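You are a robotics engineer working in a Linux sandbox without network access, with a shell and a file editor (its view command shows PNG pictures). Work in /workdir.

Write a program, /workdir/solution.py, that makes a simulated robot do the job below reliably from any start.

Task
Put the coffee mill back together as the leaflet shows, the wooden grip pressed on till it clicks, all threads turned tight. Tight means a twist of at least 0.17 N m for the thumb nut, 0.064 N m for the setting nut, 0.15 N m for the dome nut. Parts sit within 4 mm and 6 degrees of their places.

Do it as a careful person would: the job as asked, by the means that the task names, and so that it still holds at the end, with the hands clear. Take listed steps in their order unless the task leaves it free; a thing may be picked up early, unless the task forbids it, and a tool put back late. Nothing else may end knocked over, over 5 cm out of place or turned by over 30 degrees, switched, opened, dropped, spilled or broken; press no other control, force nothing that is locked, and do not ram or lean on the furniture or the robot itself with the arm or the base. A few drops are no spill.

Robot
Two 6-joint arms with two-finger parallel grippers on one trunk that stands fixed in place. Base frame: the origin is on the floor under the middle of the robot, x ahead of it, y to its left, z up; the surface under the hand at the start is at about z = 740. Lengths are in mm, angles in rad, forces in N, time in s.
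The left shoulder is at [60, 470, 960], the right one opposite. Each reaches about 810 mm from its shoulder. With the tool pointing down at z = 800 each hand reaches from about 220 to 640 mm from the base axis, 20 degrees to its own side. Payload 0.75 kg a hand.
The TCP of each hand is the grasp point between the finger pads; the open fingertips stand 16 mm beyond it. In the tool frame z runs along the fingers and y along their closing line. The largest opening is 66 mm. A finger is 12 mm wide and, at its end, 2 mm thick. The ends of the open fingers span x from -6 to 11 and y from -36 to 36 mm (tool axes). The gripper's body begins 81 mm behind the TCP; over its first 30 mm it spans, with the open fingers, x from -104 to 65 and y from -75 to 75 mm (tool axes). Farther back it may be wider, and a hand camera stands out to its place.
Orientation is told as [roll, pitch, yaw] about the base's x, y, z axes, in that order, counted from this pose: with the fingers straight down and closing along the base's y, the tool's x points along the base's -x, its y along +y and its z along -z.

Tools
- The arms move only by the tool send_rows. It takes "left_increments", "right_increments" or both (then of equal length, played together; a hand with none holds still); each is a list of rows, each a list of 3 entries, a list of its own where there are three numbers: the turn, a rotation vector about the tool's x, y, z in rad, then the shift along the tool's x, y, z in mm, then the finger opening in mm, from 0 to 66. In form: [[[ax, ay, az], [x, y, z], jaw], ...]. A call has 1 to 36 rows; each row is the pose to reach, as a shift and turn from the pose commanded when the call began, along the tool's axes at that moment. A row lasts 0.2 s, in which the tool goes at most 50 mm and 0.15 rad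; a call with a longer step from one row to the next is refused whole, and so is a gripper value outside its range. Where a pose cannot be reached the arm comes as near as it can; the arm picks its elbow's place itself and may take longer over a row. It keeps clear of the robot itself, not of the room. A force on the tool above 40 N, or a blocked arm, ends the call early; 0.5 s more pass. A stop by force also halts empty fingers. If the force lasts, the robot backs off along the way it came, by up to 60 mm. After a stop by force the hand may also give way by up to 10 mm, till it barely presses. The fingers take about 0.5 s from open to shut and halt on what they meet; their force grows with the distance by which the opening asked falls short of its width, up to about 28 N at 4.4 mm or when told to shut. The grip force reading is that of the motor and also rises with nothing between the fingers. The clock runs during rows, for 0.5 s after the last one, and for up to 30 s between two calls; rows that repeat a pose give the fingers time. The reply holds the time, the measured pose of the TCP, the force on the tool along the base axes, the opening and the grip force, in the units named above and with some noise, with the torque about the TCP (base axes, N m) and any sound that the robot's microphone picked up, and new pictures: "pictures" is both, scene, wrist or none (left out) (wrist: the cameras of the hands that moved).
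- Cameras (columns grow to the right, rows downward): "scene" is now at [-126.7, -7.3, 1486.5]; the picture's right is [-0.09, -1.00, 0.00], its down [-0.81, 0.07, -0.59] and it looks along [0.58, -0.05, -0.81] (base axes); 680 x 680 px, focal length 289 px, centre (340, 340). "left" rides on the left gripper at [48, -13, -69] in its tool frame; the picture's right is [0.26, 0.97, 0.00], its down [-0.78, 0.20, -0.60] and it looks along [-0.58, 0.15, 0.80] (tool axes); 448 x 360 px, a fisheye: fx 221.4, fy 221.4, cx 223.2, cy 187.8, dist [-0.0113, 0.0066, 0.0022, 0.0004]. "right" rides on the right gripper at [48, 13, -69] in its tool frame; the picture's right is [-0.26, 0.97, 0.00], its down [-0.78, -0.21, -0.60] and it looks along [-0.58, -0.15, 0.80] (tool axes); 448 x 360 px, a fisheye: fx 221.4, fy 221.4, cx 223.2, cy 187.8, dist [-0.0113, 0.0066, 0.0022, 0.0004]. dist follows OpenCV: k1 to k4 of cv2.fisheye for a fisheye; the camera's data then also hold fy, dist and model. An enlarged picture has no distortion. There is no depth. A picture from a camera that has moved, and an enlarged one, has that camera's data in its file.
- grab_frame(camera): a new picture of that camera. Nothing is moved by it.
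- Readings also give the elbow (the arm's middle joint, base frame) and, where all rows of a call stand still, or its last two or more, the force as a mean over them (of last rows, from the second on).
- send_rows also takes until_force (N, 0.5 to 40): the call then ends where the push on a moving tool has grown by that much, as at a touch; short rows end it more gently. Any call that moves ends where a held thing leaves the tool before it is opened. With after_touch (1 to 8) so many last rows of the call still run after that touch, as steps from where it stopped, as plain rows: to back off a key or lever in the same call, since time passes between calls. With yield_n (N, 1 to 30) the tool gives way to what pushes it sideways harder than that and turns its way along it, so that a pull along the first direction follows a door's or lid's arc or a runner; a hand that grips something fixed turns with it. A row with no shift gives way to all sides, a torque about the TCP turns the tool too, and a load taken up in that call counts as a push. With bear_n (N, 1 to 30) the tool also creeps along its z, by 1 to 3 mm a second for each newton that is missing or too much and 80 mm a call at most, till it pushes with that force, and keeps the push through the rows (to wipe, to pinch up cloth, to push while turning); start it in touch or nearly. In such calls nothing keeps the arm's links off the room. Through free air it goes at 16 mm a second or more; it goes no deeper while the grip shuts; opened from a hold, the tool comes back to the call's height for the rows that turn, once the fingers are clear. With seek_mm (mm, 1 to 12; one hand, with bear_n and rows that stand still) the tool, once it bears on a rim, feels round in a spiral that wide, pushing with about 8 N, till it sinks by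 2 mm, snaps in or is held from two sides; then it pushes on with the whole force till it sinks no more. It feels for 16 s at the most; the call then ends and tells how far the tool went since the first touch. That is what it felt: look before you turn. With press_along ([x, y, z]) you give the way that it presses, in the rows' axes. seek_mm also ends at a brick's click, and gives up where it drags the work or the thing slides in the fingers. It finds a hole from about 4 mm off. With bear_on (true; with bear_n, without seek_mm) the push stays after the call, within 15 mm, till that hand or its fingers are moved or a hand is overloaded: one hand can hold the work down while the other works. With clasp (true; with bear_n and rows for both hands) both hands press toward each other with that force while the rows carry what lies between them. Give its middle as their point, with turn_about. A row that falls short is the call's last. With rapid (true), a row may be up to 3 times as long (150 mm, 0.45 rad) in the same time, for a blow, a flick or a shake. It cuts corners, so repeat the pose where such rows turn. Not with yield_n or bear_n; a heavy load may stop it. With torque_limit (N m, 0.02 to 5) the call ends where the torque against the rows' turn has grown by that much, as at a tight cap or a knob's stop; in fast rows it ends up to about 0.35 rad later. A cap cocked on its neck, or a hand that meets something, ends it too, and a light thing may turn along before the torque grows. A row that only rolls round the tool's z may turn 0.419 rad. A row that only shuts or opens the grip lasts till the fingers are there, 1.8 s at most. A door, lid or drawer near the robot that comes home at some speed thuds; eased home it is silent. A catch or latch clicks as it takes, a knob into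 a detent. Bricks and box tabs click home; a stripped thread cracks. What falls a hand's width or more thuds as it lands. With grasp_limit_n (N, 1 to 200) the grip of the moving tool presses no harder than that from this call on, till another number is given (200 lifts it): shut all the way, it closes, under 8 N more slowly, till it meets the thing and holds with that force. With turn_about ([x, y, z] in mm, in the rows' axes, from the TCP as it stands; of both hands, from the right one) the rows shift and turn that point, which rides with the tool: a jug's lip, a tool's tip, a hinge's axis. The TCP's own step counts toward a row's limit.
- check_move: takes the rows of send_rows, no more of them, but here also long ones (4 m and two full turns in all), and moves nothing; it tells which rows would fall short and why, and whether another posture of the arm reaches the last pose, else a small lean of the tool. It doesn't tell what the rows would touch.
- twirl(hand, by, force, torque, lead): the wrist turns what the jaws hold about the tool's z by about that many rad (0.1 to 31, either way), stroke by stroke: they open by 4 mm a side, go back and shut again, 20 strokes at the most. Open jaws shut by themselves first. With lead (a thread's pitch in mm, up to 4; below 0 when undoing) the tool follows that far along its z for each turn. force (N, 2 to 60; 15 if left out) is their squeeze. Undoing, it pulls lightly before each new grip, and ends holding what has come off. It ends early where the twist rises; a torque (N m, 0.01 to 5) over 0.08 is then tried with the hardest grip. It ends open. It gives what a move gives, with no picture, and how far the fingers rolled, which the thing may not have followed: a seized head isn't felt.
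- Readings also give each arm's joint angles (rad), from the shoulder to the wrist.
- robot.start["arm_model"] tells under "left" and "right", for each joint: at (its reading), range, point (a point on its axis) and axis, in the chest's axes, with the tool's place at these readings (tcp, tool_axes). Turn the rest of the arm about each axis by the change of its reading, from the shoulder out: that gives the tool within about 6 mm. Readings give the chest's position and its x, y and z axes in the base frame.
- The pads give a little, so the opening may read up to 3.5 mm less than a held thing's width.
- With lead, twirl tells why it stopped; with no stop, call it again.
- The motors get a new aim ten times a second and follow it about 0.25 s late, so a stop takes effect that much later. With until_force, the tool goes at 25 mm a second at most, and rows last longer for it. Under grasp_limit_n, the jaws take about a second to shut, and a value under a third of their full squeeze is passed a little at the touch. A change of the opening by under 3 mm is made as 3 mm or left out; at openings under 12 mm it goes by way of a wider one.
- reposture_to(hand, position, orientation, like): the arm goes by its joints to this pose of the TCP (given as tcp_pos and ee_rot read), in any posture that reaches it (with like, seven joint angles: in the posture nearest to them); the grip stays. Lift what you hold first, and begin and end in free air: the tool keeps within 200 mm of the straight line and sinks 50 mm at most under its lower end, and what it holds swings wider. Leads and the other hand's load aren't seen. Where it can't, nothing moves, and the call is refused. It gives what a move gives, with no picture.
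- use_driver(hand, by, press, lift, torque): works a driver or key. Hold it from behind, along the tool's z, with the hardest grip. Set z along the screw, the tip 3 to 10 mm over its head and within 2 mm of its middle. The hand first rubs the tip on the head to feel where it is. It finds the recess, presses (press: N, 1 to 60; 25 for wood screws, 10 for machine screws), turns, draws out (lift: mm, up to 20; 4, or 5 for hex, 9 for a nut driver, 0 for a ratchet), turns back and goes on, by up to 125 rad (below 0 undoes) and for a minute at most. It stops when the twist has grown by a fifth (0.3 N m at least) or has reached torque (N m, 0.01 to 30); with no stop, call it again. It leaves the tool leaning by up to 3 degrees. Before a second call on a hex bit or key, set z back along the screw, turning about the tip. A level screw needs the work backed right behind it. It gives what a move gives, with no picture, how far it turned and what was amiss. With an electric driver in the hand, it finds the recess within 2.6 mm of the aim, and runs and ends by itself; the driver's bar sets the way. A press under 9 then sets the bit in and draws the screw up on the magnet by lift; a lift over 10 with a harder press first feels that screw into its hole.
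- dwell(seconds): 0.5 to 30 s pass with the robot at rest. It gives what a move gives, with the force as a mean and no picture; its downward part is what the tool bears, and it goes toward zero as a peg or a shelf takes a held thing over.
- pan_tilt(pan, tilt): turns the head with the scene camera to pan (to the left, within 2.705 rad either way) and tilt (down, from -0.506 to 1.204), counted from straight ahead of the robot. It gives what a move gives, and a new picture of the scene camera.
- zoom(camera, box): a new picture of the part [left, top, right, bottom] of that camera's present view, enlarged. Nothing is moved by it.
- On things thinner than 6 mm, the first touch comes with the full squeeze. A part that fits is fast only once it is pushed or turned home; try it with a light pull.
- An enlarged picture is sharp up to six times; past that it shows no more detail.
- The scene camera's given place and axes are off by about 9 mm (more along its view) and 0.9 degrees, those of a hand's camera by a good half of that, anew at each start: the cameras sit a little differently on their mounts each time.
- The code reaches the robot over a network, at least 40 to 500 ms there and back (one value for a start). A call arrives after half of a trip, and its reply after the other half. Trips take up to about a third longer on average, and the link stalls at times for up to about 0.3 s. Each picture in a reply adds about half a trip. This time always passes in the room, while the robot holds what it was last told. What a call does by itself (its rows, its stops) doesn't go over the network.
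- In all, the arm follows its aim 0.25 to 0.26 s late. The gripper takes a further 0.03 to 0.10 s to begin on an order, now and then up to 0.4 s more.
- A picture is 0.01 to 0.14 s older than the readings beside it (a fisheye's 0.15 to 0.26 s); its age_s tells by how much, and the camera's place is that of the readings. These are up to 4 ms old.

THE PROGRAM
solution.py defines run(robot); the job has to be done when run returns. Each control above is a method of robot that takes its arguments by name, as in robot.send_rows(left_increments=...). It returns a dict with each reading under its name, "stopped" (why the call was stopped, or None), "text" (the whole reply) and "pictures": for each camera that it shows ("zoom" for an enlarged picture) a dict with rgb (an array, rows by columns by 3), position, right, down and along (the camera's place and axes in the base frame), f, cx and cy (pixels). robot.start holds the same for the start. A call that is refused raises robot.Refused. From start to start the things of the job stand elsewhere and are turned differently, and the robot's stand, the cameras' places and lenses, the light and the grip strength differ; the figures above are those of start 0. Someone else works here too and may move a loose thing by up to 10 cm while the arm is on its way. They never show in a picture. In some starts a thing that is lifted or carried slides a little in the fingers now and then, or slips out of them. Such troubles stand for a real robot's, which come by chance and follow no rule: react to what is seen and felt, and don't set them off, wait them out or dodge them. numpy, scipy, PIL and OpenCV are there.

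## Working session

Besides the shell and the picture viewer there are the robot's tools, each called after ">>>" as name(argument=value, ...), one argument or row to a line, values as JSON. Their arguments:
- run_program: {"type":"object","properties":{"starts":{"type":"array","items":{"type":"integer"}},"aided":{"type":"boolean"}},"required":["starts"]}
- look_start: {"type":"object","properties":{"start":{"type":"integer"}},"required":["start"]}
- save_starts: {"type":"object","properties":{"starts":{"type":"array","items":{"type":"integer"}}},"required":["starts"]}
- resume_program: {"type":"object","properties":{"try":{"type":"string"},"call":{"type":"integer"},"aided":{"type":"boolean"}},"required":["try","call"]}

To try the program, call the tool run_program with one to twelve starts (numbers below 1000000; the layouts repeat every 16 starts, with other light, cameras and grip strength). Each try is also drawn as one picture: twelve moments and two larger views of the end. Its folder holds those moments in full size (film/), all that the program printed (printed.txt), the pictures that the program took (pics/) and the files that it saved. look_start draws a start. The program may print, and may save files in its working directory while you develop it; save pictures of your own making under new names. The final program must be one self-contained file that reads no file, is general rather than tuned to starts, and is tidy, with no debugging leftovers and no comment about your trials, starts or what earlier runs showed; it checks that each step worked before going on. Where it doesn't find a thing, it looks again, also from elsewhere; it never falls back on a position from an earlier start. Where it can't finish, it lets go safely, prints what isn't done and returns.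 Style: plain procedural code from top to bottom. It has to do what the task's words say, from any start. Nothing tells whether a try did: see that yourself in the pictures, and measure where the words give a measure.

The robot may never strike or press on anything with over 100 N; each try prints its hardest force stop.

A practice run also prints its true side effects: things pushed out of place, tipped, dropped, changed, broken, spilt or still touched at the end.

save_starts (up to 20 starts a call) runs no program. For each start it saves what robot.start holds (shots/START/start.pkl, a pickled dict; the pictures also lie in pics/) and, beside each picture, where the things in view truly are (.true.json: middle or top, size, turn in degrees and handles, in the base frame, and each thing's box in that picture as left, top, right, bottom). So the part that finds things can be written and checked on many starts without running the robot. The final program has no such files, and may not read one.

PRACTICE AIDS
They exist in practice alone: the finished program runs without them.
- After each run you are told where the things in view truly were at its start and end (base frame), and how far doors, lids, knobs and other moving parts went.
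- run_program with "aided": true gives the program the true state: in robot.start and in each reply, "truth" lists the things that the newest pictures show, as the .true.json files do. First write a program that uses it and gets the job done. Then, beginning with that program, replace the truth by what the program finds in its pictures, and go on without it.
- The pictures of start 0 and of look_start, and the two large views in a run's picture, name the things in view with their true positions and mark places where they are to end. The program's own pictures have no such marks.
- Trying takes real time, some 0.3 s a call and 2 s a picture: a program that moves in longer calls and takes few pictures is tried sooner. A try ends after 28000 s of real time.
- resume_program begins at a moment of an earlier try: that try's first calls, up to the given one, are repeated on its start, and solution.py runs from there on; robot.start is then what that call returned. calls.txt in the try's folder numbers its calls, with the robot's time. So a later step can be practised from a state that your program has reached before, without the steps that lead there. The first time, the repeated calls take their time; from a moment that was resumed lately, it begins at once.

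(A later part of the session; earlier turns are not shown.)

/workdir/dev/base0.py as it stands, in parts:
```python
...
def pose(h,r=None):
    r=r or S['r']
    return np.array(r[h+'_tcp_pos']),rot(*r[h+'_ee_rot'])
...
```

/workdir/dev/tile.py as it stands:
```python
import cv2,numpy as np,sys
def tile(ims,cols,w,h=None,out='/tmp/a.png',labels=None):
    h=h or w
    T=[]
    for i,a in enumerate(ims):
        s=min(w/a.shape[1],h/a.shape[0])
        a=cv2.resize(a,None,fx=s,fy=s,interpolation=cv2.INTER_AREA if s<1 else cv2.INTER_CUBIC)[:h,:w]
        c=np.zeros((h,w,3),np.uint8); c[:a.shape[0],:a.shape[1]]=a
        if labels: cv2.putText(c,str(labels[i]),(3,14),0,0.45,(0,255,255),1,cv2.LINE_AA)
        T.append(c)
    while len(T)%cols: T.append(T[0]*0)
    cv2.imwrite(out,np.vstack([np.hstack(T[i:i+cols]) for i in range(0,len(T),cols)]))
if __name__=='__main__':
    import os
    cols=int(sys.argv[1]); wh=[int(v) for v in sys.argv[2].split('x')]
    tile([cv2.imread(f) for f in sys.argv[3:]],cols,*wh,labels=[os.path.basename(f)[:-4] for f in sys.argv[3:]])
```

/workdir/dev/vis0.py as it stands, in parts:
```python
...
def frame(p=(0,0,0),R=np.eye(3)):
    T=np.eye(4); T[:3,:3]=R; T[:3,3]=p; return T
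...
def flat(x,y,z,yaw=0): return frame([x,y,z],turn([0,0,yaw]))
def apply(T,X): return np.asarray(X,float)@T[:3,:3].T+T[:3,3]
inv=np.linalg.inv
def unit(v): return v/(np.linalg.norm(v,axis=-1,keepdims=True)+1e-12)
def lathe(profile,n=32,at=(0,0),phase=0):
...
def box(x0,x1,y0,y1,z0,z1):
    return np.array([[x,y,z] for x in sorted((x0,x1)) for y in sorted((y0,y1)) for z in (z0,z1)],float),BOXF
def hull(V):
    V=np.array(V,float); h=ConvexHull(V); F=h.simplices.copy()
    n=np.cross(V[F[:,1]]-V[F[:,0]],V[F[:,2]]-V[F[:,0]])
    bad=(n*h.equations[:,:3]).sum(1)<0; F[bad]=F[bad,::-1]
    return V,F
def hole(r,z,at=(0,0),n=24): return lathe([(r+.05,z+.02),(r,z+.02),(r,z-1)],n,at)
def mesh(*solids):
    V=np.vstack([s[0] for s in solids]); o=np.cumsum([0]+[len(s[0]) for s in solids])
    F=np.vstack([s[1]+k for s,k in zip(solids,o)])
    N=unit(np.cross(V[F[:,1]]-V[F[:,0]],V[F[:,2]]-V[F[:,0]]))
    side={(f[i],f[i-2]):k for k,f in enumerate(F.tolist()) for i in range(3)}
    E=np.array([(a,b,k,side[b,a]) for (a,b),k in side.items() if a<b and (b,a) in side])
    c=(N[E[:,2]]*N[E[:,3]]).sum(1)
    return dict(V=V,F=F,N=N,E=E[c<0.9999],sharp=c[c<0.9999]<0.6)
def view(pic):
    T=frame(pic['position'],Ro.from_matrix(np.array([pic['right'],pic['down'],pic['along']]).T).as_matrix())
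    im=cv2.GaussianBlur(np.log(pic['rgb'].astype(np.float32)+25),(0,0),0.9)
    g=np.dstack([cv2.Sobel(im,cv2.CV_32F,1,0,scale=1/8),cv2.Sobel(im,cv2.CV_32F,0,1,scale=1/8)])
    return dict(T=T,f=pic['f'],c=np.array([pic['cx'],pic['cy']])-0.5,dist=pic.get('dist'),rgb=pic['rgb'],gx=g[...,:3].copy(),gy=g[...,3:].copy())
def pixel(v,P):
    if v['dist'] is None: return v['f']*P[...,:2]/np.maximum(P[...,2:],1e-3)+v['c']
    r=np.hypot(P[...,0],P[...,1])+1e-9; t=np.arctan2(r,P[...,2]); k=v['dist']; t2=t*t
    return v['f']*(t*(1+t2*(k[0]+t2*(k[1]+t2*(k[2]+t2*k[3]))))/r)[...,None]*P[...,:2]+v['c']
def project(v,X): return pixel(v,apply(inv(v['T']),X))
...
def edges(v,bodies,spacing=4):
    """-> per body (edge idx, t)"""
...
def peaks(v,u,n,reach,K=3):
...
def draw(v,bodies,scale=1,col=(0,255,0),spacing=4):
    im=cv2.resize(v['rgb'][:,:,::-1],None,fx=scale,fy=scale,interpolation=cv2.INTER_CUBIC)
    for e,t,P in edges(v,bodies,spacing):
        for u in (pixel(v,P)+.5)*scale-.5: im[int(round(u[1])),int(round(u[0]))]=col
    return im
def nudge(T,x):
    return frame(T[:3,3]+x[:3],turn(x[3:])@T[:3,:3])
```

```bash
cd /workdir/dev; cat > models.py <<'E'
from vis0 import *
import json,os
D0=dict(
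 case=dict(b=64,bh=8,w=57,d=56,sw=44,fw=49,h=85,sl=29.5,sh=44,pw=14,pz=62,sy=50,sr=3,st=144,th=128,br=1.5),
 tray=dict(w=28,x1=61.5,x0=-38,h=32,t=4,fx=-43,fw=29,fh=34,fl=4,kz=17,kr=8,k0=-61.5,k1=-55),
 board=dict(w=62,h=8,r=19.5,sy=50,sr=3.7),
 ring=dict(R=26,r=19,ri=15.5,h0=20,h=25),
 spindle=dict(R=14,h0=4,r1=7,h1=28,r=4,th=76,h=113,rt=3),
 hopper=dict(r0=29,h0=6,R=43,h=32,Ri=41,ri=26.5),
 bridge=dict(l=61,w=9,h=6,r=4.6,sy=50,sr=3.6),
 crank=dict(R=9.5,h=14,r=4.5,L=80,w=5,t=4,pr=7.5,ph=5,pin=3,H=22),
 spacer=dict(R=8,h=12,r=4.6),collar=dict(R=9,h=8,r=4.6),
 thumb=dict(R=12.5,h=13,r=3.2),setting=dict(R=17,h=10,r=4.2),
 dome=dict(R=12.6,h=12,r=8.5,H=19),
 grip=dict(r=8.5,h0=22,R=14,h1=26,h2=31,r3=11,h3=35.5,r4=6,H=38),
 rest=dict(l=42.5,y0=21,y1=29,h=10,w=5,h2=8),
 finger=dict(t1=6,t2=-3,tt=1.5,ax=4,az=-5,at=6,b1=22,b1t=10,b1x=22,i1=17,b2=-16,i2=-8,b2t=15,b2x=-16,y=0))
if os.path.exists('/workdir/dev/dims.json'):
    for k,v in json.load(open('/workdir/dev/dims.json')).items(): D0[k].update({a:b for a,b in v.items() if a in D0[k]})
def tube(R,r,h,n=32,at=(0,0),phase=0): return lathe([(r,0),(R,0),(R,h),(r,h),(r,0)],n,at,phase)
def finger(t1,t2,tt,ax,az,at,b1,b1t,b1x,i1,b2,i2,b2t,b2x,y,sg=1):
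    V=np.array([(t1,0,16),(t2,0,16),(b2,0,-56),(i2,0,-56),(ax,0,az),(i1,0,-38),(b1,0,-38),
       (t1,tt,16),(t2,tt,16),(b2x,b2t,-56),(i2,b2t,-56),(ax,at,az),(i1,b1t,-38),(b1x,b1t,-38)],float)+[0,y,0]
    F=[(0,4,1),(1,4,3),(1,3,2),(0,5,4),(0,6,5)]
    F+=[(a+7,c+7,b+7) for a,b,c in F]+[f for i in range(7) for f in((i,(i+1)%7,(i+1)%7+7),(i,(i+1)%7+7,i+7))]
    F=np.array(F)
    return V*[1,sg,1],F[:,::-1] if sg>0 else F
def solids(kind,d):
    g=type('g',(),d)
    if kind=='case':
        s=[hull([(a*(g.b-i),b*(g.b-i),z) for a in(-1,1) for b in(-1,1) for i,z in((0,0.5),(g.br*.3,g.bh-.4))]),box(-g.pw,g.pw,-g.sw,g.sw,g.pz-3,g.pz),box(-g.d,-g.fw,-g.sw,g.sw,g.sh,g.h),box(g.d,g.fw,-g.sw,g.sw,g.bh,g.h)]
        for k in(-1,1):
            s+=[box(-g.d,g.d,k*g.sw,k*g.w,g.bh,g.h),box(-g.d,g.fw,k*g.sl,k*g.sw,g.bh,g.sh),lathe([(g.sr,g.h),(g.sr,g.st-1),(g.sr-.8,g.st),(0,g.st)],12,(0,k*g.sy))]
        return s
    if kind=='tray':
        V,F=lathe([(3,-g.fx),(3,-g.k1-1.5),(g.kr,-g.k1),(g.kr,-g.k0-3),(4,-g.k0),(0,-g.k0)],16)
        return [box(g.fx,g.x0,-g.fw,g.fw,0,g.fh),box(g.x0,g.x1,g.w-g.t,g.w,0,g.h),box(g.x0,g.x1,-g.w+g.t,-g.w,0,g.h),box(g.x1-g.t,g.x1,-g.w+g.t,g.w-g.t,0,g.h),box(g.x0,g.x1-g.t,-g.w+g.t,g.w-g.t,0,g.fl),(V[:,[2,1,0]]*[-1,1,1]+[0,0,g.kz],F)]
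    if kind=='board': return [box(-g.w,g.w,-g.w,g.w,0,g.h),hole(g.r,g.h,n=40),hole(g.sr,g.h,(0,g.sy)),hole(g.sr,g.h,(0,-g.sy))]
    if kind=='bridge': return [box(-g.w,g.w,-g.l,g.l,0,g.h),hole(g.r,g.h),hole(g.sr,g.h,(0,g.sy)),hole(g.sr,g.h,(0,-g.sy))]
    if kind=='ring': return [lathe([(g.ri,0),(g.r,0),(g.r,g.h0),(g.R,g.h0),(g.R,g.h),(g.ri,g.h),(g.ri,0)],40)]
    if kind=='spindle': return [lathe([(0,0),(g.R,0),(g.R,g.h0),(g.r1,g.h1),(g.r,g.h1),(g.r,g.h-1.2),(g.rt,g.h),(0,g.h)],24)]
    if kind=='hopper': return [lathe([(g.ri,0),(g.r0,0),(g.r0,g.h0),(g.R,g.h),(g.Ri,g.h),(g.ri,g.h0),(g.ri,0)],48)]
    if kind=='crank': return [tube(g.R,g.r,g.h),box(-g.w,g.w,-g.L+5,-8,0,g.t),lathe([(0,0),(g.pr,0),(g.pr,g.ph),(g.pin,g.ph),(g.pin,g.H),(0,g.H)],20,(0,-g.L))]
    if kind in('spacer','collar'): return [tube(g.R,g.r,g.h)]
    if kind=='thumb': return [lathe([(0,0),(g.R,0),(g.R,g.h),(0,g.h)],12),hole(g.r,g.h)]
    if kind=='setting': return [lathe([(0,0),(g.R,0),(g.R,g.h),(0,g.h)],10),hole(g.r,g.h)]
    if kind=='dome': return [lathe([(0,0),(g.R,0),(g.R,g.h),(0,g.h)],8),lathe([(g.r+.05,g.h+.02)]+[(g.r*np.cos(a),g.h+.02+(g.H-g.h)*np.sin(a)) for a in np.radians([0,20,40,60,75])]+[(0,g.H)],24)]
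    if kind=='grip': return [lathe([(0,0),(g.r,0),(g.r,g.h0),(g.R-1.5,g.h0+1),(g.R,g.h1),(g.R-.3,g.h2),(g.r3,g.h3),(g.r4,g.H-.4),(0,g.H)])]
    if kind=='rest': return [box(-g.l,g.l,k*g.y0,k*g.y1,0,g.h) for k in(-1,1)]+[box(-g.w,g.w,-g.y0,g.y0,0,g.h2)]
    if kind=='finger': return [finger(**d)]
    if kind=='finger-': return [finger(**d,sg=-1)]
def build(kind,D=D0,grad=False):
    d=D[kind.strip('-')]; m=mesh(*solids(kind,d))
    if grad: m['dV']={k:(np.vstack([s[0] for s in solids(kind,{**d,k:d[k]+.01})])-m['V'])/.01 for k in d}
    return m
NAMES={'mill case':'case','grounds tray':'tray','top board':'board','burr ring':'ring','burr spindle':'spindle','red hopper':'hopper','iron bridge':'bridge','white spacer':'spacer','mill crank':'crank','brass collar':'collar','thumb nut':'thumb','setting nut':'setting','dome nut':'dome','wooden grip':'grip','bridge rest':'rest'}
def from_truth(truth):
    B=[]
    for t in truth:
        if t['name'] not in NAMES: continue
        k=NAMES[t['name']]; T=flat(*t['centre'][:2],t['foot_top_z'][0],np.radians(t['yaw']+90))
        if k=='crank': T=T@flat(0,39,0)
        if k=='bridge' and not any(x['name']=='bridge rest' for x in truth): B.append(dict(kind='rest',T=T@flat(-27,0,-10)))
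        B.append(dict(kind=k,T=T))
    return B
def shade(sg): return mesh(hull([(x,sg*y,z) for x,y,z in[(-5,-1,17.5),(8,-1,17.5),(-5,3,17.5),(8,3,17.5),(24,-1,-36),(24,13,-36),(-15,-1,-36),(-15,16,-36)]]),hull([(x,sg*y,z) for x,y,z in [(24,-1,-36),(24,14,-36),(-15,-1,-36),(-15,16,-36),(33,4,-50),(33,24,-50),(33,4,-66),(33,28,-66),(-25,-1,-80),(-25,34,-80),(20,-1,-80),(20,34,-80)]]))
E
cat > ba.py <<'E'
from models import *
import scipy.sparse as sp, scipy.sparse.linalg as spl
def ent(T,sd,**k): return dict(T=T.copy(),T0=T.copy(),sd=np.r_[sd[:3],np.radians(sd[3:])]+1e-6,**k)
def offset(e): return np.r_[e['T'][:3,3]-e['T0'][:3,3],Ro.from_matrix(e['T'][:3,:3]@e['T0'][:3,:3].T).as_rotvec()]
def ba(shots,reaches,dims=(),fixed=(),D=D0,say=False,spacing=4):
    """shot: dict(v, rig, off, items=[(kind, ent or None, offT)], shade=[(mesh,T rel rig)])"""
    ents=list({id(e):e for s in shots for e in [s['rig']]+[i[1] for i in s['items']]}.values()); col={id(e):6*i for i,e in enumerate(ents)}
    keys=[(k,a) for k in dims for a in D[k] if (k,a) not in fixed]; dc={k:6*len(ents)+i for i,k in enumerate(keys)}; n=6*len(ents)+len(keys)
    kinds={i[0] for s in shots for i in s['items']}
    M=None
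    for reach in reaches:
        if M is None or dims: M={k:(build(k,D,k.strip('-') in dims) if dims else MESH[k]) for k in kinds}
        I=[];Jc=[];Val=[];Dd=[];W=[];row=0;tag=[]
        for si,s in enumerate(shots):
            v=s['v']; v['T']=s['rig']['T']@s['off']
            B=[dict(mesh=M[k],T=e['T']@o) for k,e,o in s['items']]+[dict(mesh=m,T=s['rig']['T']@o) for m,o in s.get('shade',[])]
            s['B']=B
            for (k,e,o),b,(E,t,P) in zip(s['items'],B,edges(v,B,spacing)):
                if not len(P): continue
                Rc=v['T'][:3,:3]; V=b['mesh']['V']; u=pixel(v,P)
                tg=unit(pixel(v,P+.01*unit(V[E[:,1]]-V[E[:,0]])@b['T'][:3,:3].T@Rc)-u); nn=tg[:,::-1]*[1,-1]
                d,w=peaks(v,u,nn,reach*max(1,(v['f']/400)**.5))
                G=np.stack([((pixel(v,P+.01*Rc[i])-u)*nn).sum(1)/.01 for i in range(3)],1); X=apply(v['T'],P)
                J=[G,np.cross(X-e['T'][:3,3],G),-G,-np.cross(X-s['rig']['T'][:3,3],G)]
                c=list(range(col[id(e)],col[id(e)]+6))+list(range(col[id(s['rig'])],col[id(s['rig'])]+6))
                for a,dV in b['mesh'].get('dV',{}).items():
                    if (k.strip('-'),a) in dc: J.append((((dV[E[:,0]]*(1-t)+dV[E[:,1]]*t)@b['T'][:3,:3].T)*G).sum(1)[:,None]); c.append(dc[k.strip('-'),a])
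                J=np.hstack(J); I.append(np.repeat(np.arange(row,row+len(J)),len(c))); Jc.append(np.tile(c,len(J))); Val.append(J.ravel()); Dd.append(d); W.append(w); row+=len(J); tag+=[si]*len(J)
        J=sp.csr_matrix((np.concatenate(Val),(np.concatenate(I),np.concatenate(Jc))),shape=(row,n)); J.eliminate_zeros(); d=np.vstack(Dd); w=np.vstack(W)
        pi=np.r_[np.concatenate([1/e['sd']**2 for e in ents]),np.ones(len(keys))]; x0=np.r_[np.concatenate([offset(e) for e in ents]),np.zeros(len(keys))]
        x=np.zeros(n)
        for sg in np.geomspace(max(reach/2,.7),max(reach/6,.5),6):
            r=d-(J@x)[:,None]; p=w*np.exp(-r*r/(2*sg*sg)); p/=p.sum(1,keepdims=True)+.15
            k=0.25/sg**2
            H=(J.T@J.multiply(k*p.sum(1)[:,None])).toarray()+np.diag(pi)
            x=np.linalg.solve(H,J.T@(k*(p*d).sum(1))-pi*x0)
        for e in ents: e['T']=nudge(e['T'],x[col[id(e)]:][:6])
        for k in keys: D[k[0]][k[1]]=float(D[k[0]][k[1]]+x[dc[k]])
        ok=((np.abs(d-(J@x)[:,None])<.8)&(w>0)).any(1); tag=np.array(tag)
        for si,s in enumerate(shots): s['ok']=ok[tag==si].mean() if (tag==si).any() else 0; s['n']=(tag==si).sum()
        if say: print(reach,row,ok.mean().round(3))
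    return H,col
MESH={k:build(k) for k in list(D0)+['finger-']}
def channels(v,blur):
    gx,gy=v['gx'],v['gy']; a,b,c=(gx*gx).sum(2),(gx*gy).sum(2),(gy*gy).sum(2); m=a+c
    return np.stack([cv2.GaussianBlur(((a*np.cos(t)**2+2*b*np.cos(t)*np.sin(t)+c*np.sin(t)**2)/(m+1e-9))**4*m/(m+.04**2),(0,0),blur) for t in np.arange(8)*np.pi/8])
def coarse(s,span=10,step=.6,roll=6):
    v=s['v']; v['T']=s['rig']['T']@s['off']
    B=[dict(mesh=MESH[k],T=e['T']@o) for k,e,o in s['items']]+[dict(mesh=m,T=s['rig']['T']@o) for m,o in s.get('shade',[])]
    Ps=[];K=[]
    for it,b,(E,t,P) in zip(s['items'],B,edges(v,B,5)):
        V=b['mesh']['V']; tg=pixel(v,P+.01*unit(V[E[:,1]]-V[E[:,0]])@b['T'][:3,:3].T@v['T'][:3,:3])-pixel(v,P)
        Ps.append(P); K.append(np.round(np.arctan2(tg[:,0],-tg[:,1])/np.pi*8).astype(int)%8)
    P=np.vstack(Ps); K=np.concatenate(K); C=channels(v,np.radians(step)*v['f']*.5); C-=np.stack([cv2.GaussianBlur(c,(0,0),6) for c in C]); H,W=C.shape[1:]
    g=np.radians(np.arange(-span,span+.01,step)); cand=np.array([(a,b,c) for a in g for b in g for c in np.radians(np.arange(-roll,roll+.01,step*2.5))])
    Rs=Ro.from_rotvec(cand).as_matrix().astype(np.float32); sc=[]
    P=P[::max(1,len(P)//400)].astype(np.float32);K=K[::max(1,len(K)//400)]
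    for R in np.array_split(Rs,10):
        u=np.round(pixel(v,P@R)).astype(int); sc.append(C[K,u[...,1].clip(0,H-1),u[...,0].clip(0,W-1)].mean(1))
    R=Rs[np.concatenate(sc).argmax()].astype(float)
    s['rig']['T']=v['T']@frame(R=Ro.from_matrix(R).as_matrix())@inv(s['off'])
def savedims(): json.dump(D0,open('/workdir/dev/dims.json','w'))
def showdims(ks):
    for k in ks: print(k,' '.join(f'{a}={b:.2f}' for a,b in D0[k].items()))
E
cat > fit1.py <<'E'
from ba import *
import pickle,time
from tile import tile
np.set_printoptions(precision=2,suppress=True,linewidth=200)
shots=[];W={}
for run in ['008_start9']+[f'007_start{s}' for s in [0,1,2,3,4,6,10,13]]:
    S,L=pickle.load(open(f'../runs/{run}/data.pkl','rb'))
    B=[ent(b['T'],[.4,.4,0,0,0,.4 if b['kind'] not in('thumb','setting','dome') else 15],kind=b['kind']) for b in from_truth(S[0]['truth'])]
    tiles=[view(x['pic']) for x in S if x['tag']=='tile']
    rig=ent(tiles[0]['T'],[15,15,15,2,2,2])
    sh=[dict(v=v,rig=rig,off=np.eye(4),items=[(b['kind'],b,np.eye(4)) for b in B]) for v in tiles]
    coarse(sh[len(sh)//2],3,.15,1.5); ba(sh,[8,5,3]); print(run,offset(rig)*[1,1,1,57.3,57.3,57.3],[round(float(s['ok']),2) for s in sh])
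    shots+=sh; W[run]=(B,rig)
ks=[k for k in D0 if k!='finger']
ba(shots,[4,3,3,2,2],ks,say=True,fixed=[('case','br')]); showdims(ks); savedims()
pickle.dump(W,open('world.pkl','wb'))
for run,(B,r) in W.items(): print([(b['kind'],round(float(offset(b)[5]*57.3))) for b in B if b['kind'] in('thumb','setting','dome')])
tile([draw(s['v'],s['B'],1,spacing=3) for s in [shots[i] for i in(2,3,4,5)]],2,680)
E
time python3 fit1.py
```

```text
008_start9 [ 1.82  4.17  0.13  0.14 -0.06 -0.14] [0.82, 0.86, 0.55, 0.64, 0.59, 0.7, 0.62, 0.69]
007_start0 [-3.85 -1.89 -0.03 -0.78  0.66 -0.56] [0.78, 0.69, 0.73]
007_start1 [ 0.98  4.67 14.28 -0.11  0.47  0.19] [0.85, 0.71, 0.73]
007_start2 [-0.07  3.15 -1.43  0.57  0.52  0.46] [0.86, 0.66, 0.7]
007_start3 [ 2.86  7.97  2.26 -0.53  0.52 -0.66] [0.75, 0.68, 0.71]
007_start4 [ 14.33  -5.28 -15.03  -0.24   0.26   0.33] [0.74, 0.68, 0.7]
007_start6 [12.52  0.19  2.88  0.31 -0.31 -0.5 ] [0.84, 0.67, 0.71]
007_start10 [-12.38   1.18  -1.86  -1.09  -0.07  -0.27] [0.81, 0.68, 0.73]
007_start13 [-7.06 -3.01  3.04  0.25 -0.21  0.35] [0.8, 0.67, 0.71]
4 37873 0.844
3 37822 0.857
3 37779 0.863
2 37851 0.871
2 37834 0.872
case b=64.30 bh=8.29 w=56.98 d=56.73 sw=42.58 fw=48.77 h=83.60 sl=30.17 sh=45.49 pw=13.98 pz=63.56 sy=50.04 sr=2.81 st=142.93 th=128.00 br=1.50
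tray w=28.43 x1=61.61 x0=-38.79 h=30.67 t=3.82 fx=-45.59 fw=28.83 fh=32.99 fl=3.12 kz=18.17 kr=7.49 k0=-62.91 k1=-55.92
board w=61.98 h=7.29 r=20.83 sy=50.02 sr=3.74
ring R=26.02 r=19.94 ri=15.17 h0=19.85 h=24.86
spindle R=13.95 h0=7.17 r1=7.10 h1=27.93 r=3.87 th=76.00 h=112.55 rt=3.32
hopper r0=30.41 h0=6.99 R=43.05 h=31.62 Ri=39.82 ri=26.13
bridge l=61.03 w=9.08 h=5.70 r=4.35 sy=50.02 sr=3.55
crank R=9.60 h=13.58 r=3.88 L=80.04 w=5.48 t=5.07 pr=7.93 ph=5.33 pin=2.75 H=21.42
spacer R=8.03 h=11.53 r=4.25
collar R=9.04 h=7.67 r=4.16
thumb R=12.50 h=12.14 r=2.90
setting R=17.08 h=9.56 r=3.94
dome R=12.66 h=10.90 r=9.35 H=19.89
grip r=9.03 h0=20.49 R=14.04 h1=23.15 h2=31.49 r3=12.79 h3=33.44 r4=6.00 H=38.00
rest l=42.64 y0=21.19 y1=29.01 h=7.57 w=5.72 h2=1.13
[('thumb', -1), ('thumb', 0), ('setting', 0), ('dome', 0)]
[('thumb', -3), ('thumb', 4), ('setting', 0), ('dome', -1)]
[('thumb', -2), ('thumb', 2), ('setting', 0), ('dome', 1)]
[('thumb', -1), ('thumb', -1), ('setting', 0), ('dome', 0)]
[('thumb', -1), ('thumb', 1), ('setting', 0), ('dome', -1)]
[('thumb', 0), ('thumb', 2), ('setting', 0), ('dome', 0)]
[('thumb', 0), ('thumb', 0), ('setting', 0), ('dome', -2)]
[('thumb', 0), ('thumb', 2), ('setting', 0), ('dome', -1)]
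[('thumb', 4), ('thumb', 4), ('setting', 0), ('dome', 2)]
real	0m12.388s
user	0m13.376s
sys	0m0.574s
```

View /tmp/a.png

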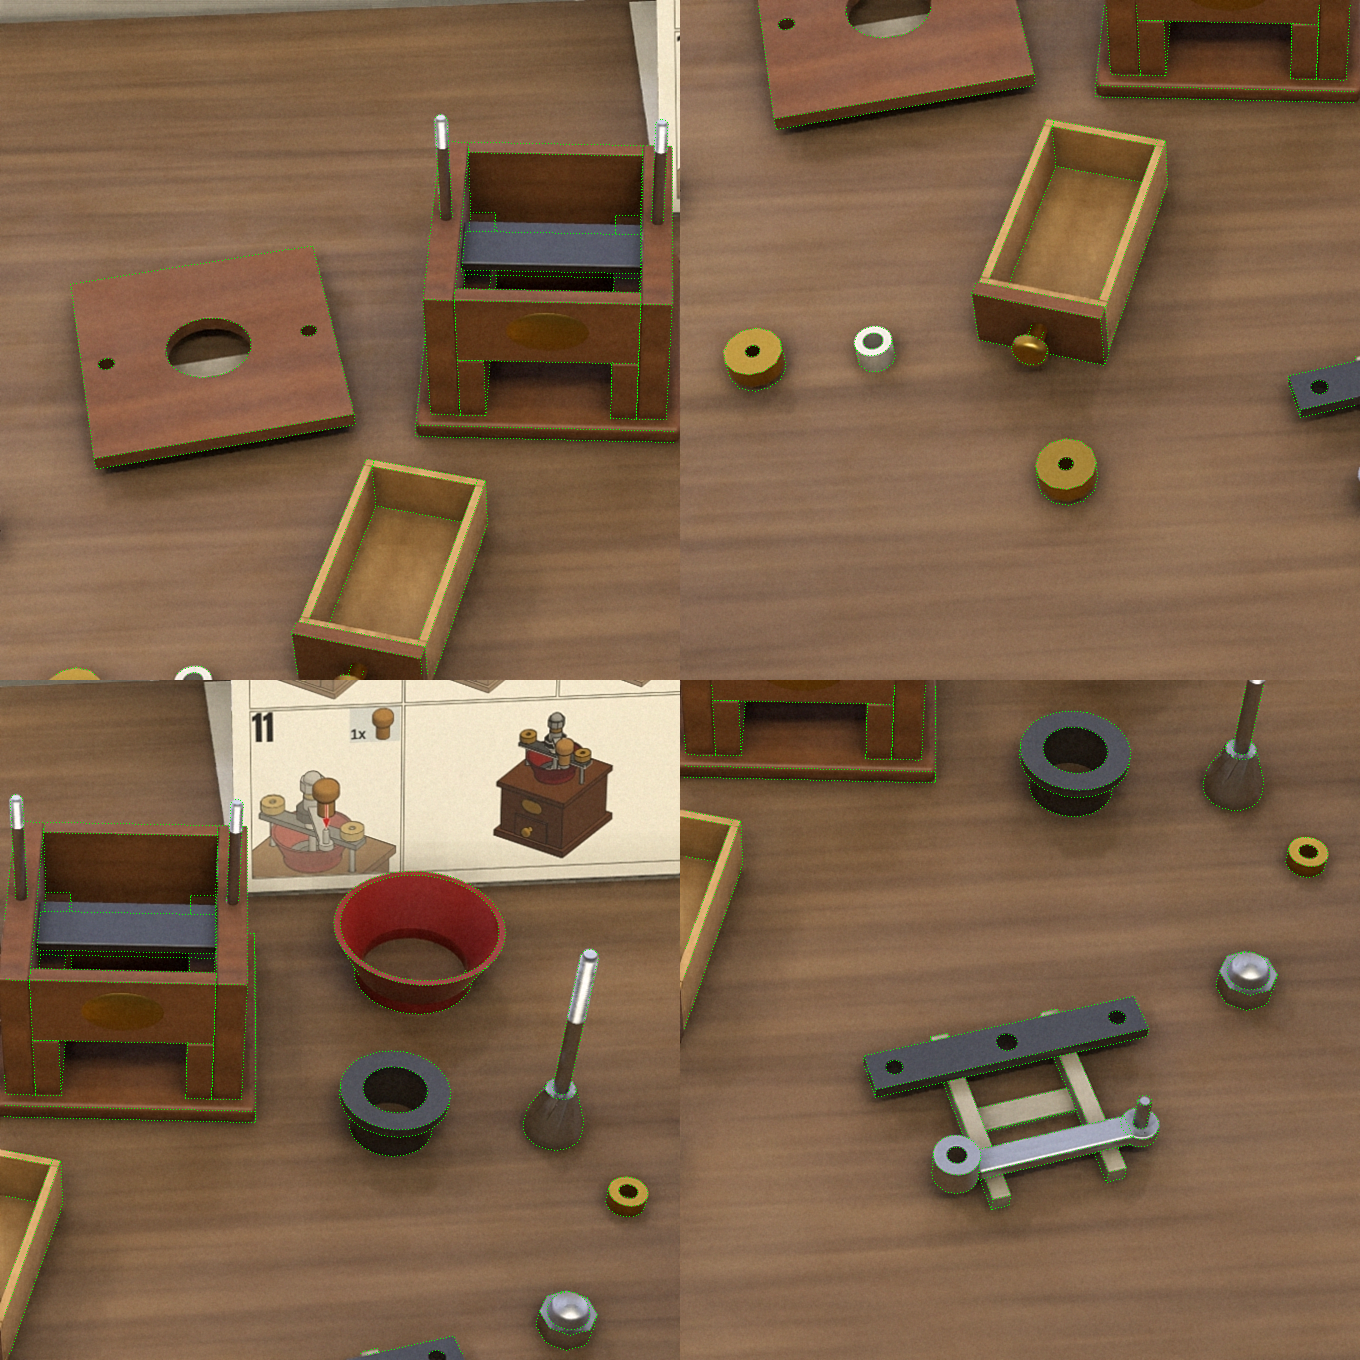

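```bash
cd /workdir/dev; python3 - <<'E'
s=open('vis0.py').read()
s=s.replace("im=cv2.GaussianBlur(np.log(pic['rgb'].astype(np.float32)+25),(0,0),0.9)","im=cv2.GaussianBlur(pic['rgb'].astype(np.float32),(0,0),0.9); lev=cv2.blur(cv2.blur(im,(21,21)),(21,21))+25")
s=s.replace("cv2.Sobel(im,cv2.CV_32F,1,0,scale=1/8),cv2.Sobel(im,cv2.CV_32F,0,1,scale=1/8)]","cv2.Sobel(im,cv2.CV_32F,1,0,scale=1/8)/lev,cv2.Sobel(im,cv2.CV_32F,0,1,scale=1/8)/lev]")
open('vis0.py','w').write(s)
E
cat > fit2.py <<'E'
from ba import *
from base0 import pose
import pickle,time
from tile import tile
np.set_printoptions(precision=2,suppress=True,linewidth=200)
shots=[];MT={}
tool=ent(np.eye(4),[0]*6)
for run in [f'007_start{s}' for s in [0,1,2,3,4,6,10,13]]+['004_start9','008_start9']:
    S,L=pickle.load(open(f'../runs/{run}/data.pkl','rb'))
    for h in ['right','left']:
        Z=[x for x in S if x['tag'] in('jawz','jaw','sidew') and x['cam']==h][:6]
        if not Z: continue
        rig=ent(inv(frame(*pose(h,Z[0]['read'])))@view(Z[0]['pic'])['T'],[5,5,5,.5,.5,.5])
        sh=[dict(v=view(x['pic']),rig=rig,off=np.eye(4),items=[('finger',tool,flat(0,x['read'][h+'_width']/2,0)),('finger-',tool,flat(0,-x['read'][h+'_width']/2,0))]) for x in Z]
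        g=np.arange(-16,16.1,1.); cand=np.array(np.meshgrid(g,g,g*1.4)).reshape(3,-1).T.astype(np.float32); sc=0
        for s in sh[::2]:
            v=s['v']; v['T']=rig['T']; B=[dict(mesh=MESH[k],T=o) for k,e,o in s['items']]; C=channels(v,1.5)
            for b,(E,t,P) in zip(B,edges(v,B,14)):
                V=b['mesh']['V']; tg=pixel(v,P+.01*unit(V[E[:,1]]-V[E[:,0]])@v['T'][:3,:3])-pixel(v,P); K=np.round(np.arctan2(tg[:,0],-tg[:,1])/np.pi*8).astype(int)%8
                u=np.round(pixel(v,P.astype(np.float32)-cand[:,None])).astype(int); sc=sc+C[K,u[...,1].clip(0,359),u[...,0].clip(0,447)].sum(1)
        rig['T']=rig['T']@frame(cand[sc.argmax()])
        ba(sh,[6,4]); shots+=sh; MT[run[4:],h]=rig
ba(shots,[8,6,6,4,4,3,3,2,2],['finger'],say=True,fixed=[('finger','t1')]); showdims(['finger'])
for k,r in MT.items(): print(k,offset(r)*[1,1,1,57.3,57.3,57.3],offset(r)[:3]@r['T'][:3,:3])
print(np.mean([offset(r) for r in MT.values()],0)*[1,1,1,57.3,57.3,57.3],np.std([offset(r) for r in MT.values()],0)*[1,1,1,57.3,57.3,57.3])
pickle.dump(MT,open('mounts.pkl','wb')); savedims()
def dr(s):
    v=dict(s['v']); v['rgb']=(255*(v['rgb']/255.)**0.6).astype('uint8'); return draw(v,s['B'],1.15,spacing=3)
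tile([dr(shots[i]) for i in(1,3,5,19,21,22)],3,515)
E
time python3 fit2.py
```

```text
8 49111 0.267
6 48825 0.299
6 48980 0.316
4 48965 0.343
4 49136 0.351
3 49557 0.358
3 49702 0.364
2 49900 0.37
2 50052 0.373
finger t1=6.00 t2=-6.21 tt=-0.22 ax=0.40 az=-8.68 at=5.55 b1=18.53 b1t=18.35 b1x=18.54 i1=14.36 b2=-16.79 i2=-8.00 b2t=17.13 b2x=-32.70 y=2.01
('start0', 'right') [  9.33   4.49 -13.59  -0.62   0.17  -0.19] [  2.11  -0.12 -16.95]
('start0', 'left') [ 1.29  1.01 -7.49  0.77  1.06 -0.28] [ 1.25  3.56 -6.68]
('start1', 'right') [ 4.85 -2.51 -7.38  0.11  0.92  0.37] [-3.73  1.04 -8.32]
('start1', 'left') [  6.57  -3.77 -11.9    1.1    0.34   0.11] [ -2.17   1.07 -13.9 ]
('start2', 'right') [-2.95 -3.89 -2.19 -0.97  0.49 -0.33] [-2.99  4.41  0.44]
('start2', 'left') [-2.93  1.56 -1.23  0.87  0.43  0.87] [0.79 3.33 0.89]
('start3', 'right') [-3.08 -3.37 -7.13  0.17  0.61 -0.13] [-2.5   7.29 -3.5 ]
('start3', 'left') [-2.53 -0.61 -4.25  1.4   0.64  0.44] [-1.29  4.33 -2.09]
('start4', 'right') [ 3.84 -2.77 -6.43 -0.73  0.9  -0.  ] [-3.61  1.33 -7.  ]
('start4', 'left') [-0.77  6.48 -7.08  1.21  0.17  0.87] [ 5.97  6.1  -4.45]
('start6', 'right') [ 2.25 -5.03 -6.97 -0.39  0.8  -0.74] [-5.4   3.31 -6.22]
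('start6', 'left') [-5.25  0.09 -0.82  1.71  0.19  0.64] [-1.23  4.59  2.38]
('start10', 'right') [-8.1  -4.28  0.13 -0.17 -0.54 -0.14] [-2.08  7.05  5.47]
('start10', 'left') [ 0.67 -2.85 -7.76  2.23  0.65  0.76] [-2.86  3.34 -7.03]
('start13', 'right') [  5.79  -1.09 -14.84  -0.1    1.38   0.25] [ -2.64   4.22 -15.16]
('start13', 'left') [1.19 0.32 1.45 0.7  1.41 0.94] [ 0.61 -1.72  0.56]
('start9', 'right') [  7.09   3.17 -10.77   1.65  -0.3    0.23] [  0.94   0.46 -13.24]
('start9', 'left') [-2.31  9.51 -1.14  0.66 -0.72  0.87] [8.66 4.38 1.74]
[ 0.83 -0.2  -6.08  0.53  0.48  0.25] [4.6  3.9  4.64 0.9  0.57 0.49]
real	0m17.148s
user	0m15.575s
sys	0m1.653s
```

View /tmp/a.png

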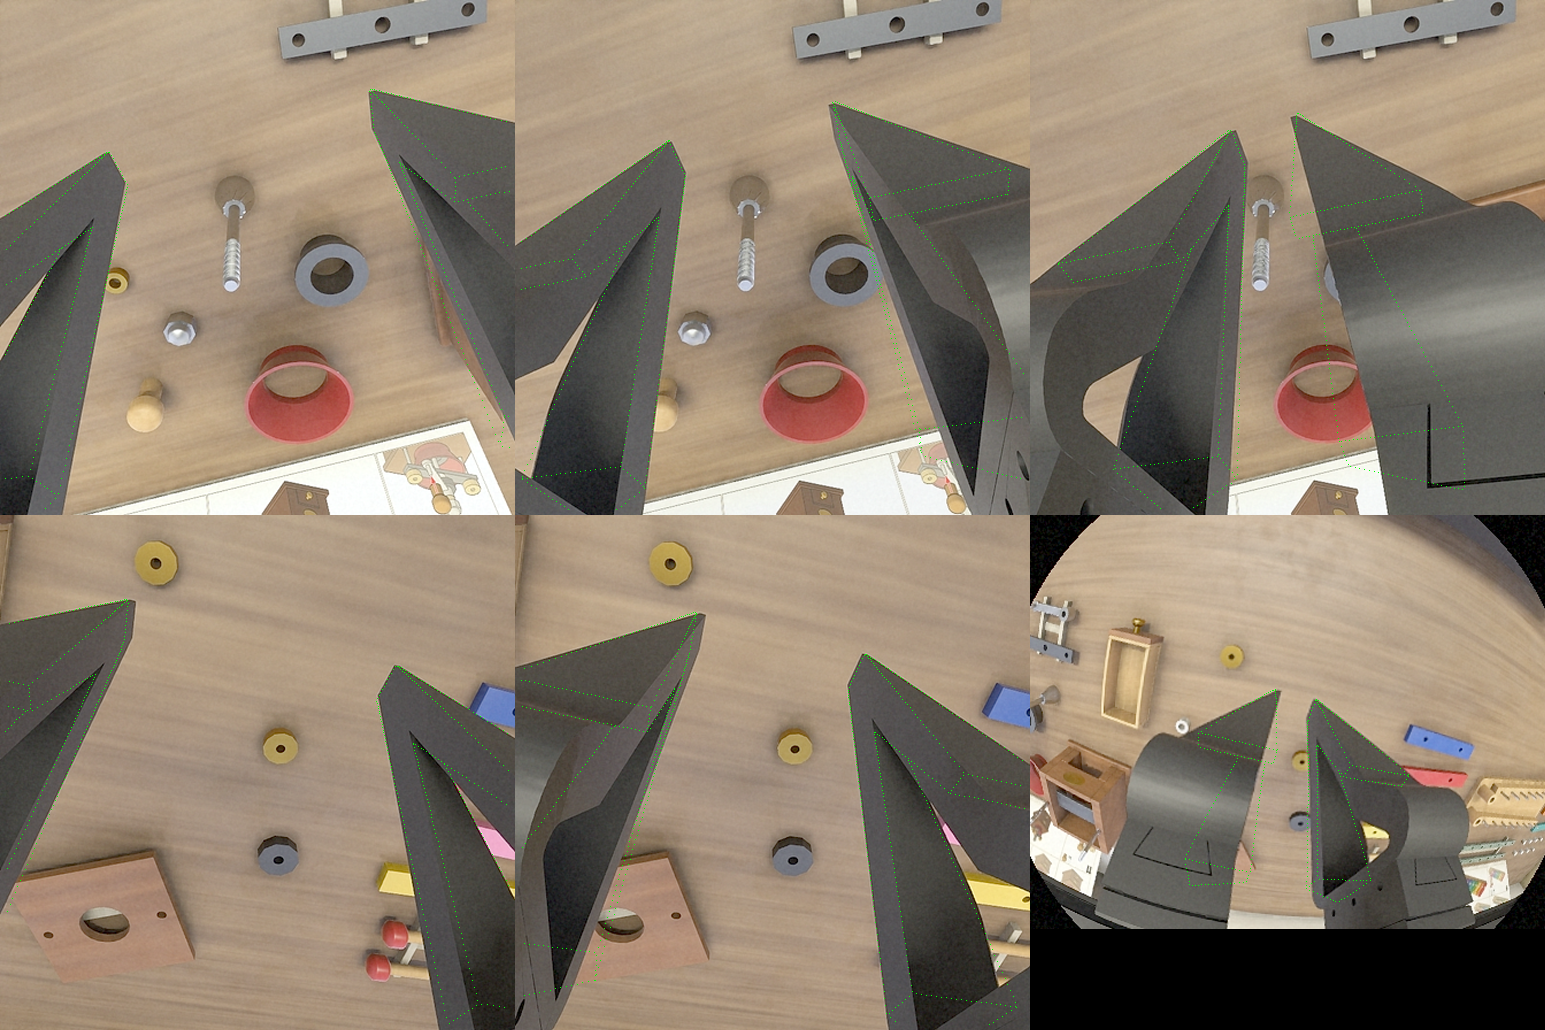

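```bash
cd /workdir/dev; cat > fit3.py <<'E'
from ba import *
from base0 import pose
import pickle,time
from tile import tile
np.set_printoptions(precision=2,suppress=True,linewidth=200)
S,L=pickle.load(open(f'../runs/008_start9/data.pkl','rb'))
B,rig=pickle.load(open('world.pkl','rb'))['008_start9']
rig=ent(rig['T'],[0]*6)
D0['finger'].update(t1=6,t2=-6,tt=1,ax=0.5,az=-8,at=8,b1=22,b1t=16,b1x=22,i1=15,b2=-24,i2=-17,b2t=22,b2x=-24,y=0)
for k in('finger','finger-'): MESH[k]=build(k)
shots=[];Ts=[]
for x in [x for x in S if x['tag']=='finger']:
    T=frame(*pose('left',x['read'])); e=ent(T,[10,10,10,4,4,4]); w=x['read']['left_width']/2
    s=dict(v=view(x['pic']),rig=rig,off=np.eye(4),items=[('finger',e,flat(0,w,0)),('finger-',e,flat(0,-w,0))]); shots.append(s); Ts.append(e)
    v=s['v']; v['T']=rig['T']; s['B']=[dict(mesh=MESH[k],T=e['T']@o) for k,e,o in s['items']]
def dr(s):
    v=dict(s['v']); v['rgb']=(255*(v['rgb']/255.)**0.6).astype('uint8'); return draw(v,s['B'],1,spacing=3)[230:630,130:550]
tile([dr(s) for s in shots[:8]],4,420,400)
E
time python3 fit3.py
```

```text
real	0m0.757s
user	0m0.724s
sys	0m0.236s
```

View /tmp/a.png

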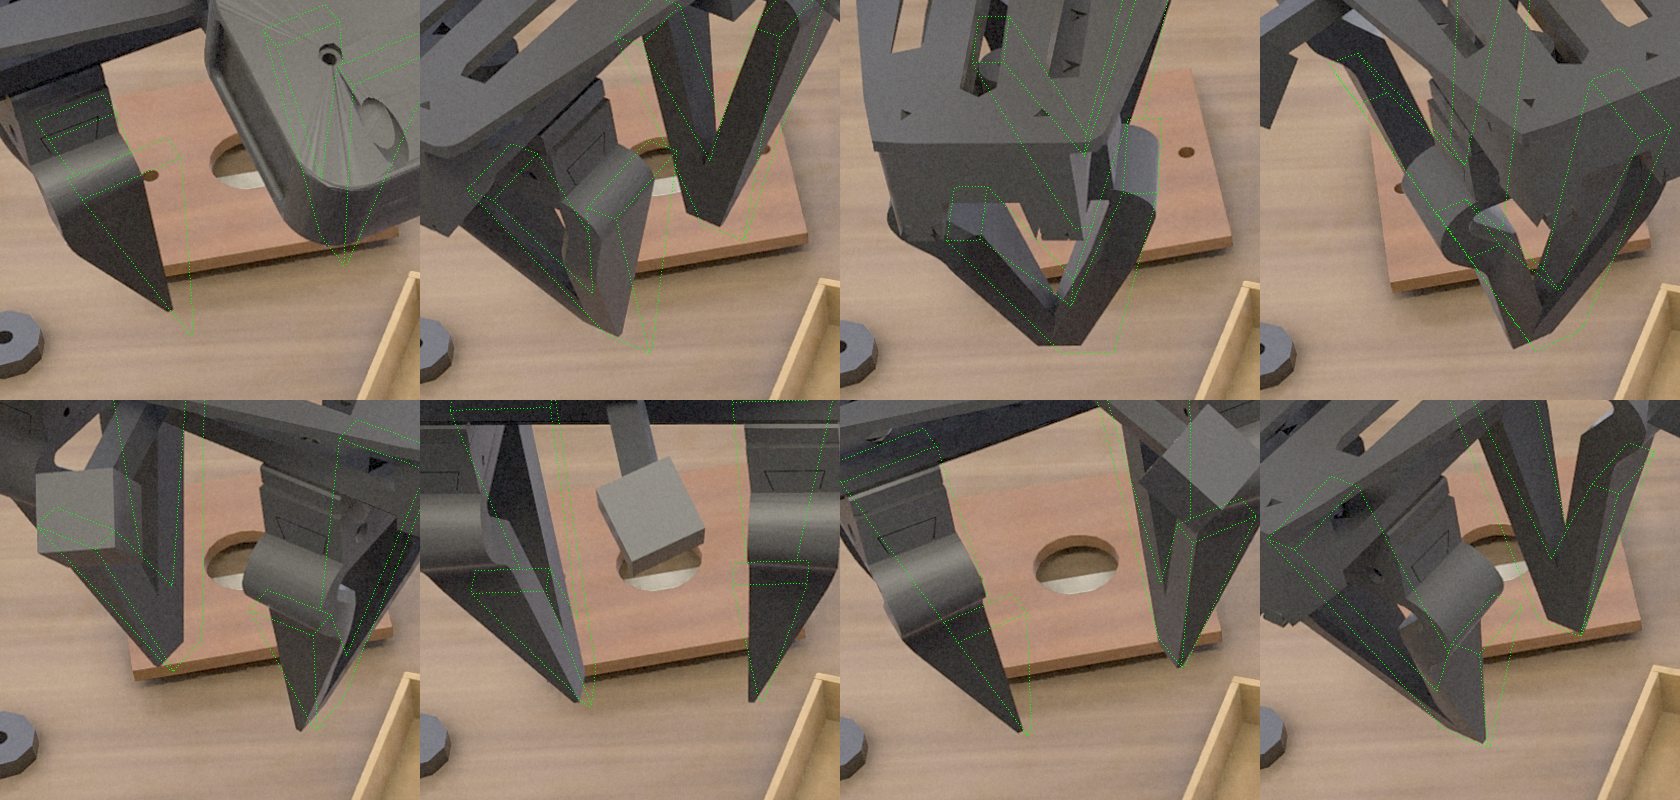

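```bash
cd /workdir/dev; cat > fit3b.py <<'E'
exec(open('fit3.py').read().split('def dr')[0])
from scipy.optimize import least_squares
obs=[(2,-1,1,1039,346),(2,-1,-1,1081,345),(1,1,1,688,212),(1,1,-1,720,226),(1,-1,1,588,322),(1,-1,-1,620,336),(3,-1,1,1515,348),(3,-1,-1,1545,335),(4,1,1,162,666),(4,1,-1,183,641),(4,-1,1,300,731),(5,1,1,582,702),(5,-1,1,750,702),(6,1,1,1022,733),(6,-1,1,1179,667),(6,-1,-1,1158,641),(7,1,1,1485,743),(7,-1,1,1582,634),(7,-1,-1,1548,620)]
def res(x):
    r=[]
    for i,sy,sx,a,b in obs:
        T=nudge(Ts[i]['T'],np.r_[x[:3],x[3:6]/57.3]); r+=list(project(shots[i]['v'],apply(T,[x[6]+sx*x[7],sy*x[8],16]))-[a%420+130,b%400+230])
    return np.r_[r,x[:3]/6,x[3:6]/4]
o=least_squares(res,[0,0,0,0,0,0,0,5,20]); print(o.x,o.fun.round(1))
E
python3 fit3b.py
```

```text
[ 1.76  2.21 -0.01  0.11 -2.18 -2.31  3.55  4.57 20.21] [ 2.4 -0.9 -0.6  0.   1.4 -0.2 -0.2 -0.5  2.2 -0.6  1.4  0.4 -1.8  0.2  3.6 -2.1 -2.5  0.2 -0.8  0.8 -2.6  0.2 -2.7  1.3 -1.3  1.4  0.9 -0.4 -1.9  0.8  2.8  2.3 -0.6  0.2 -1.5 -1.6  1.8 -1.4  0.3
  0.4 -0.   0.  -0.5 -0.6]
```

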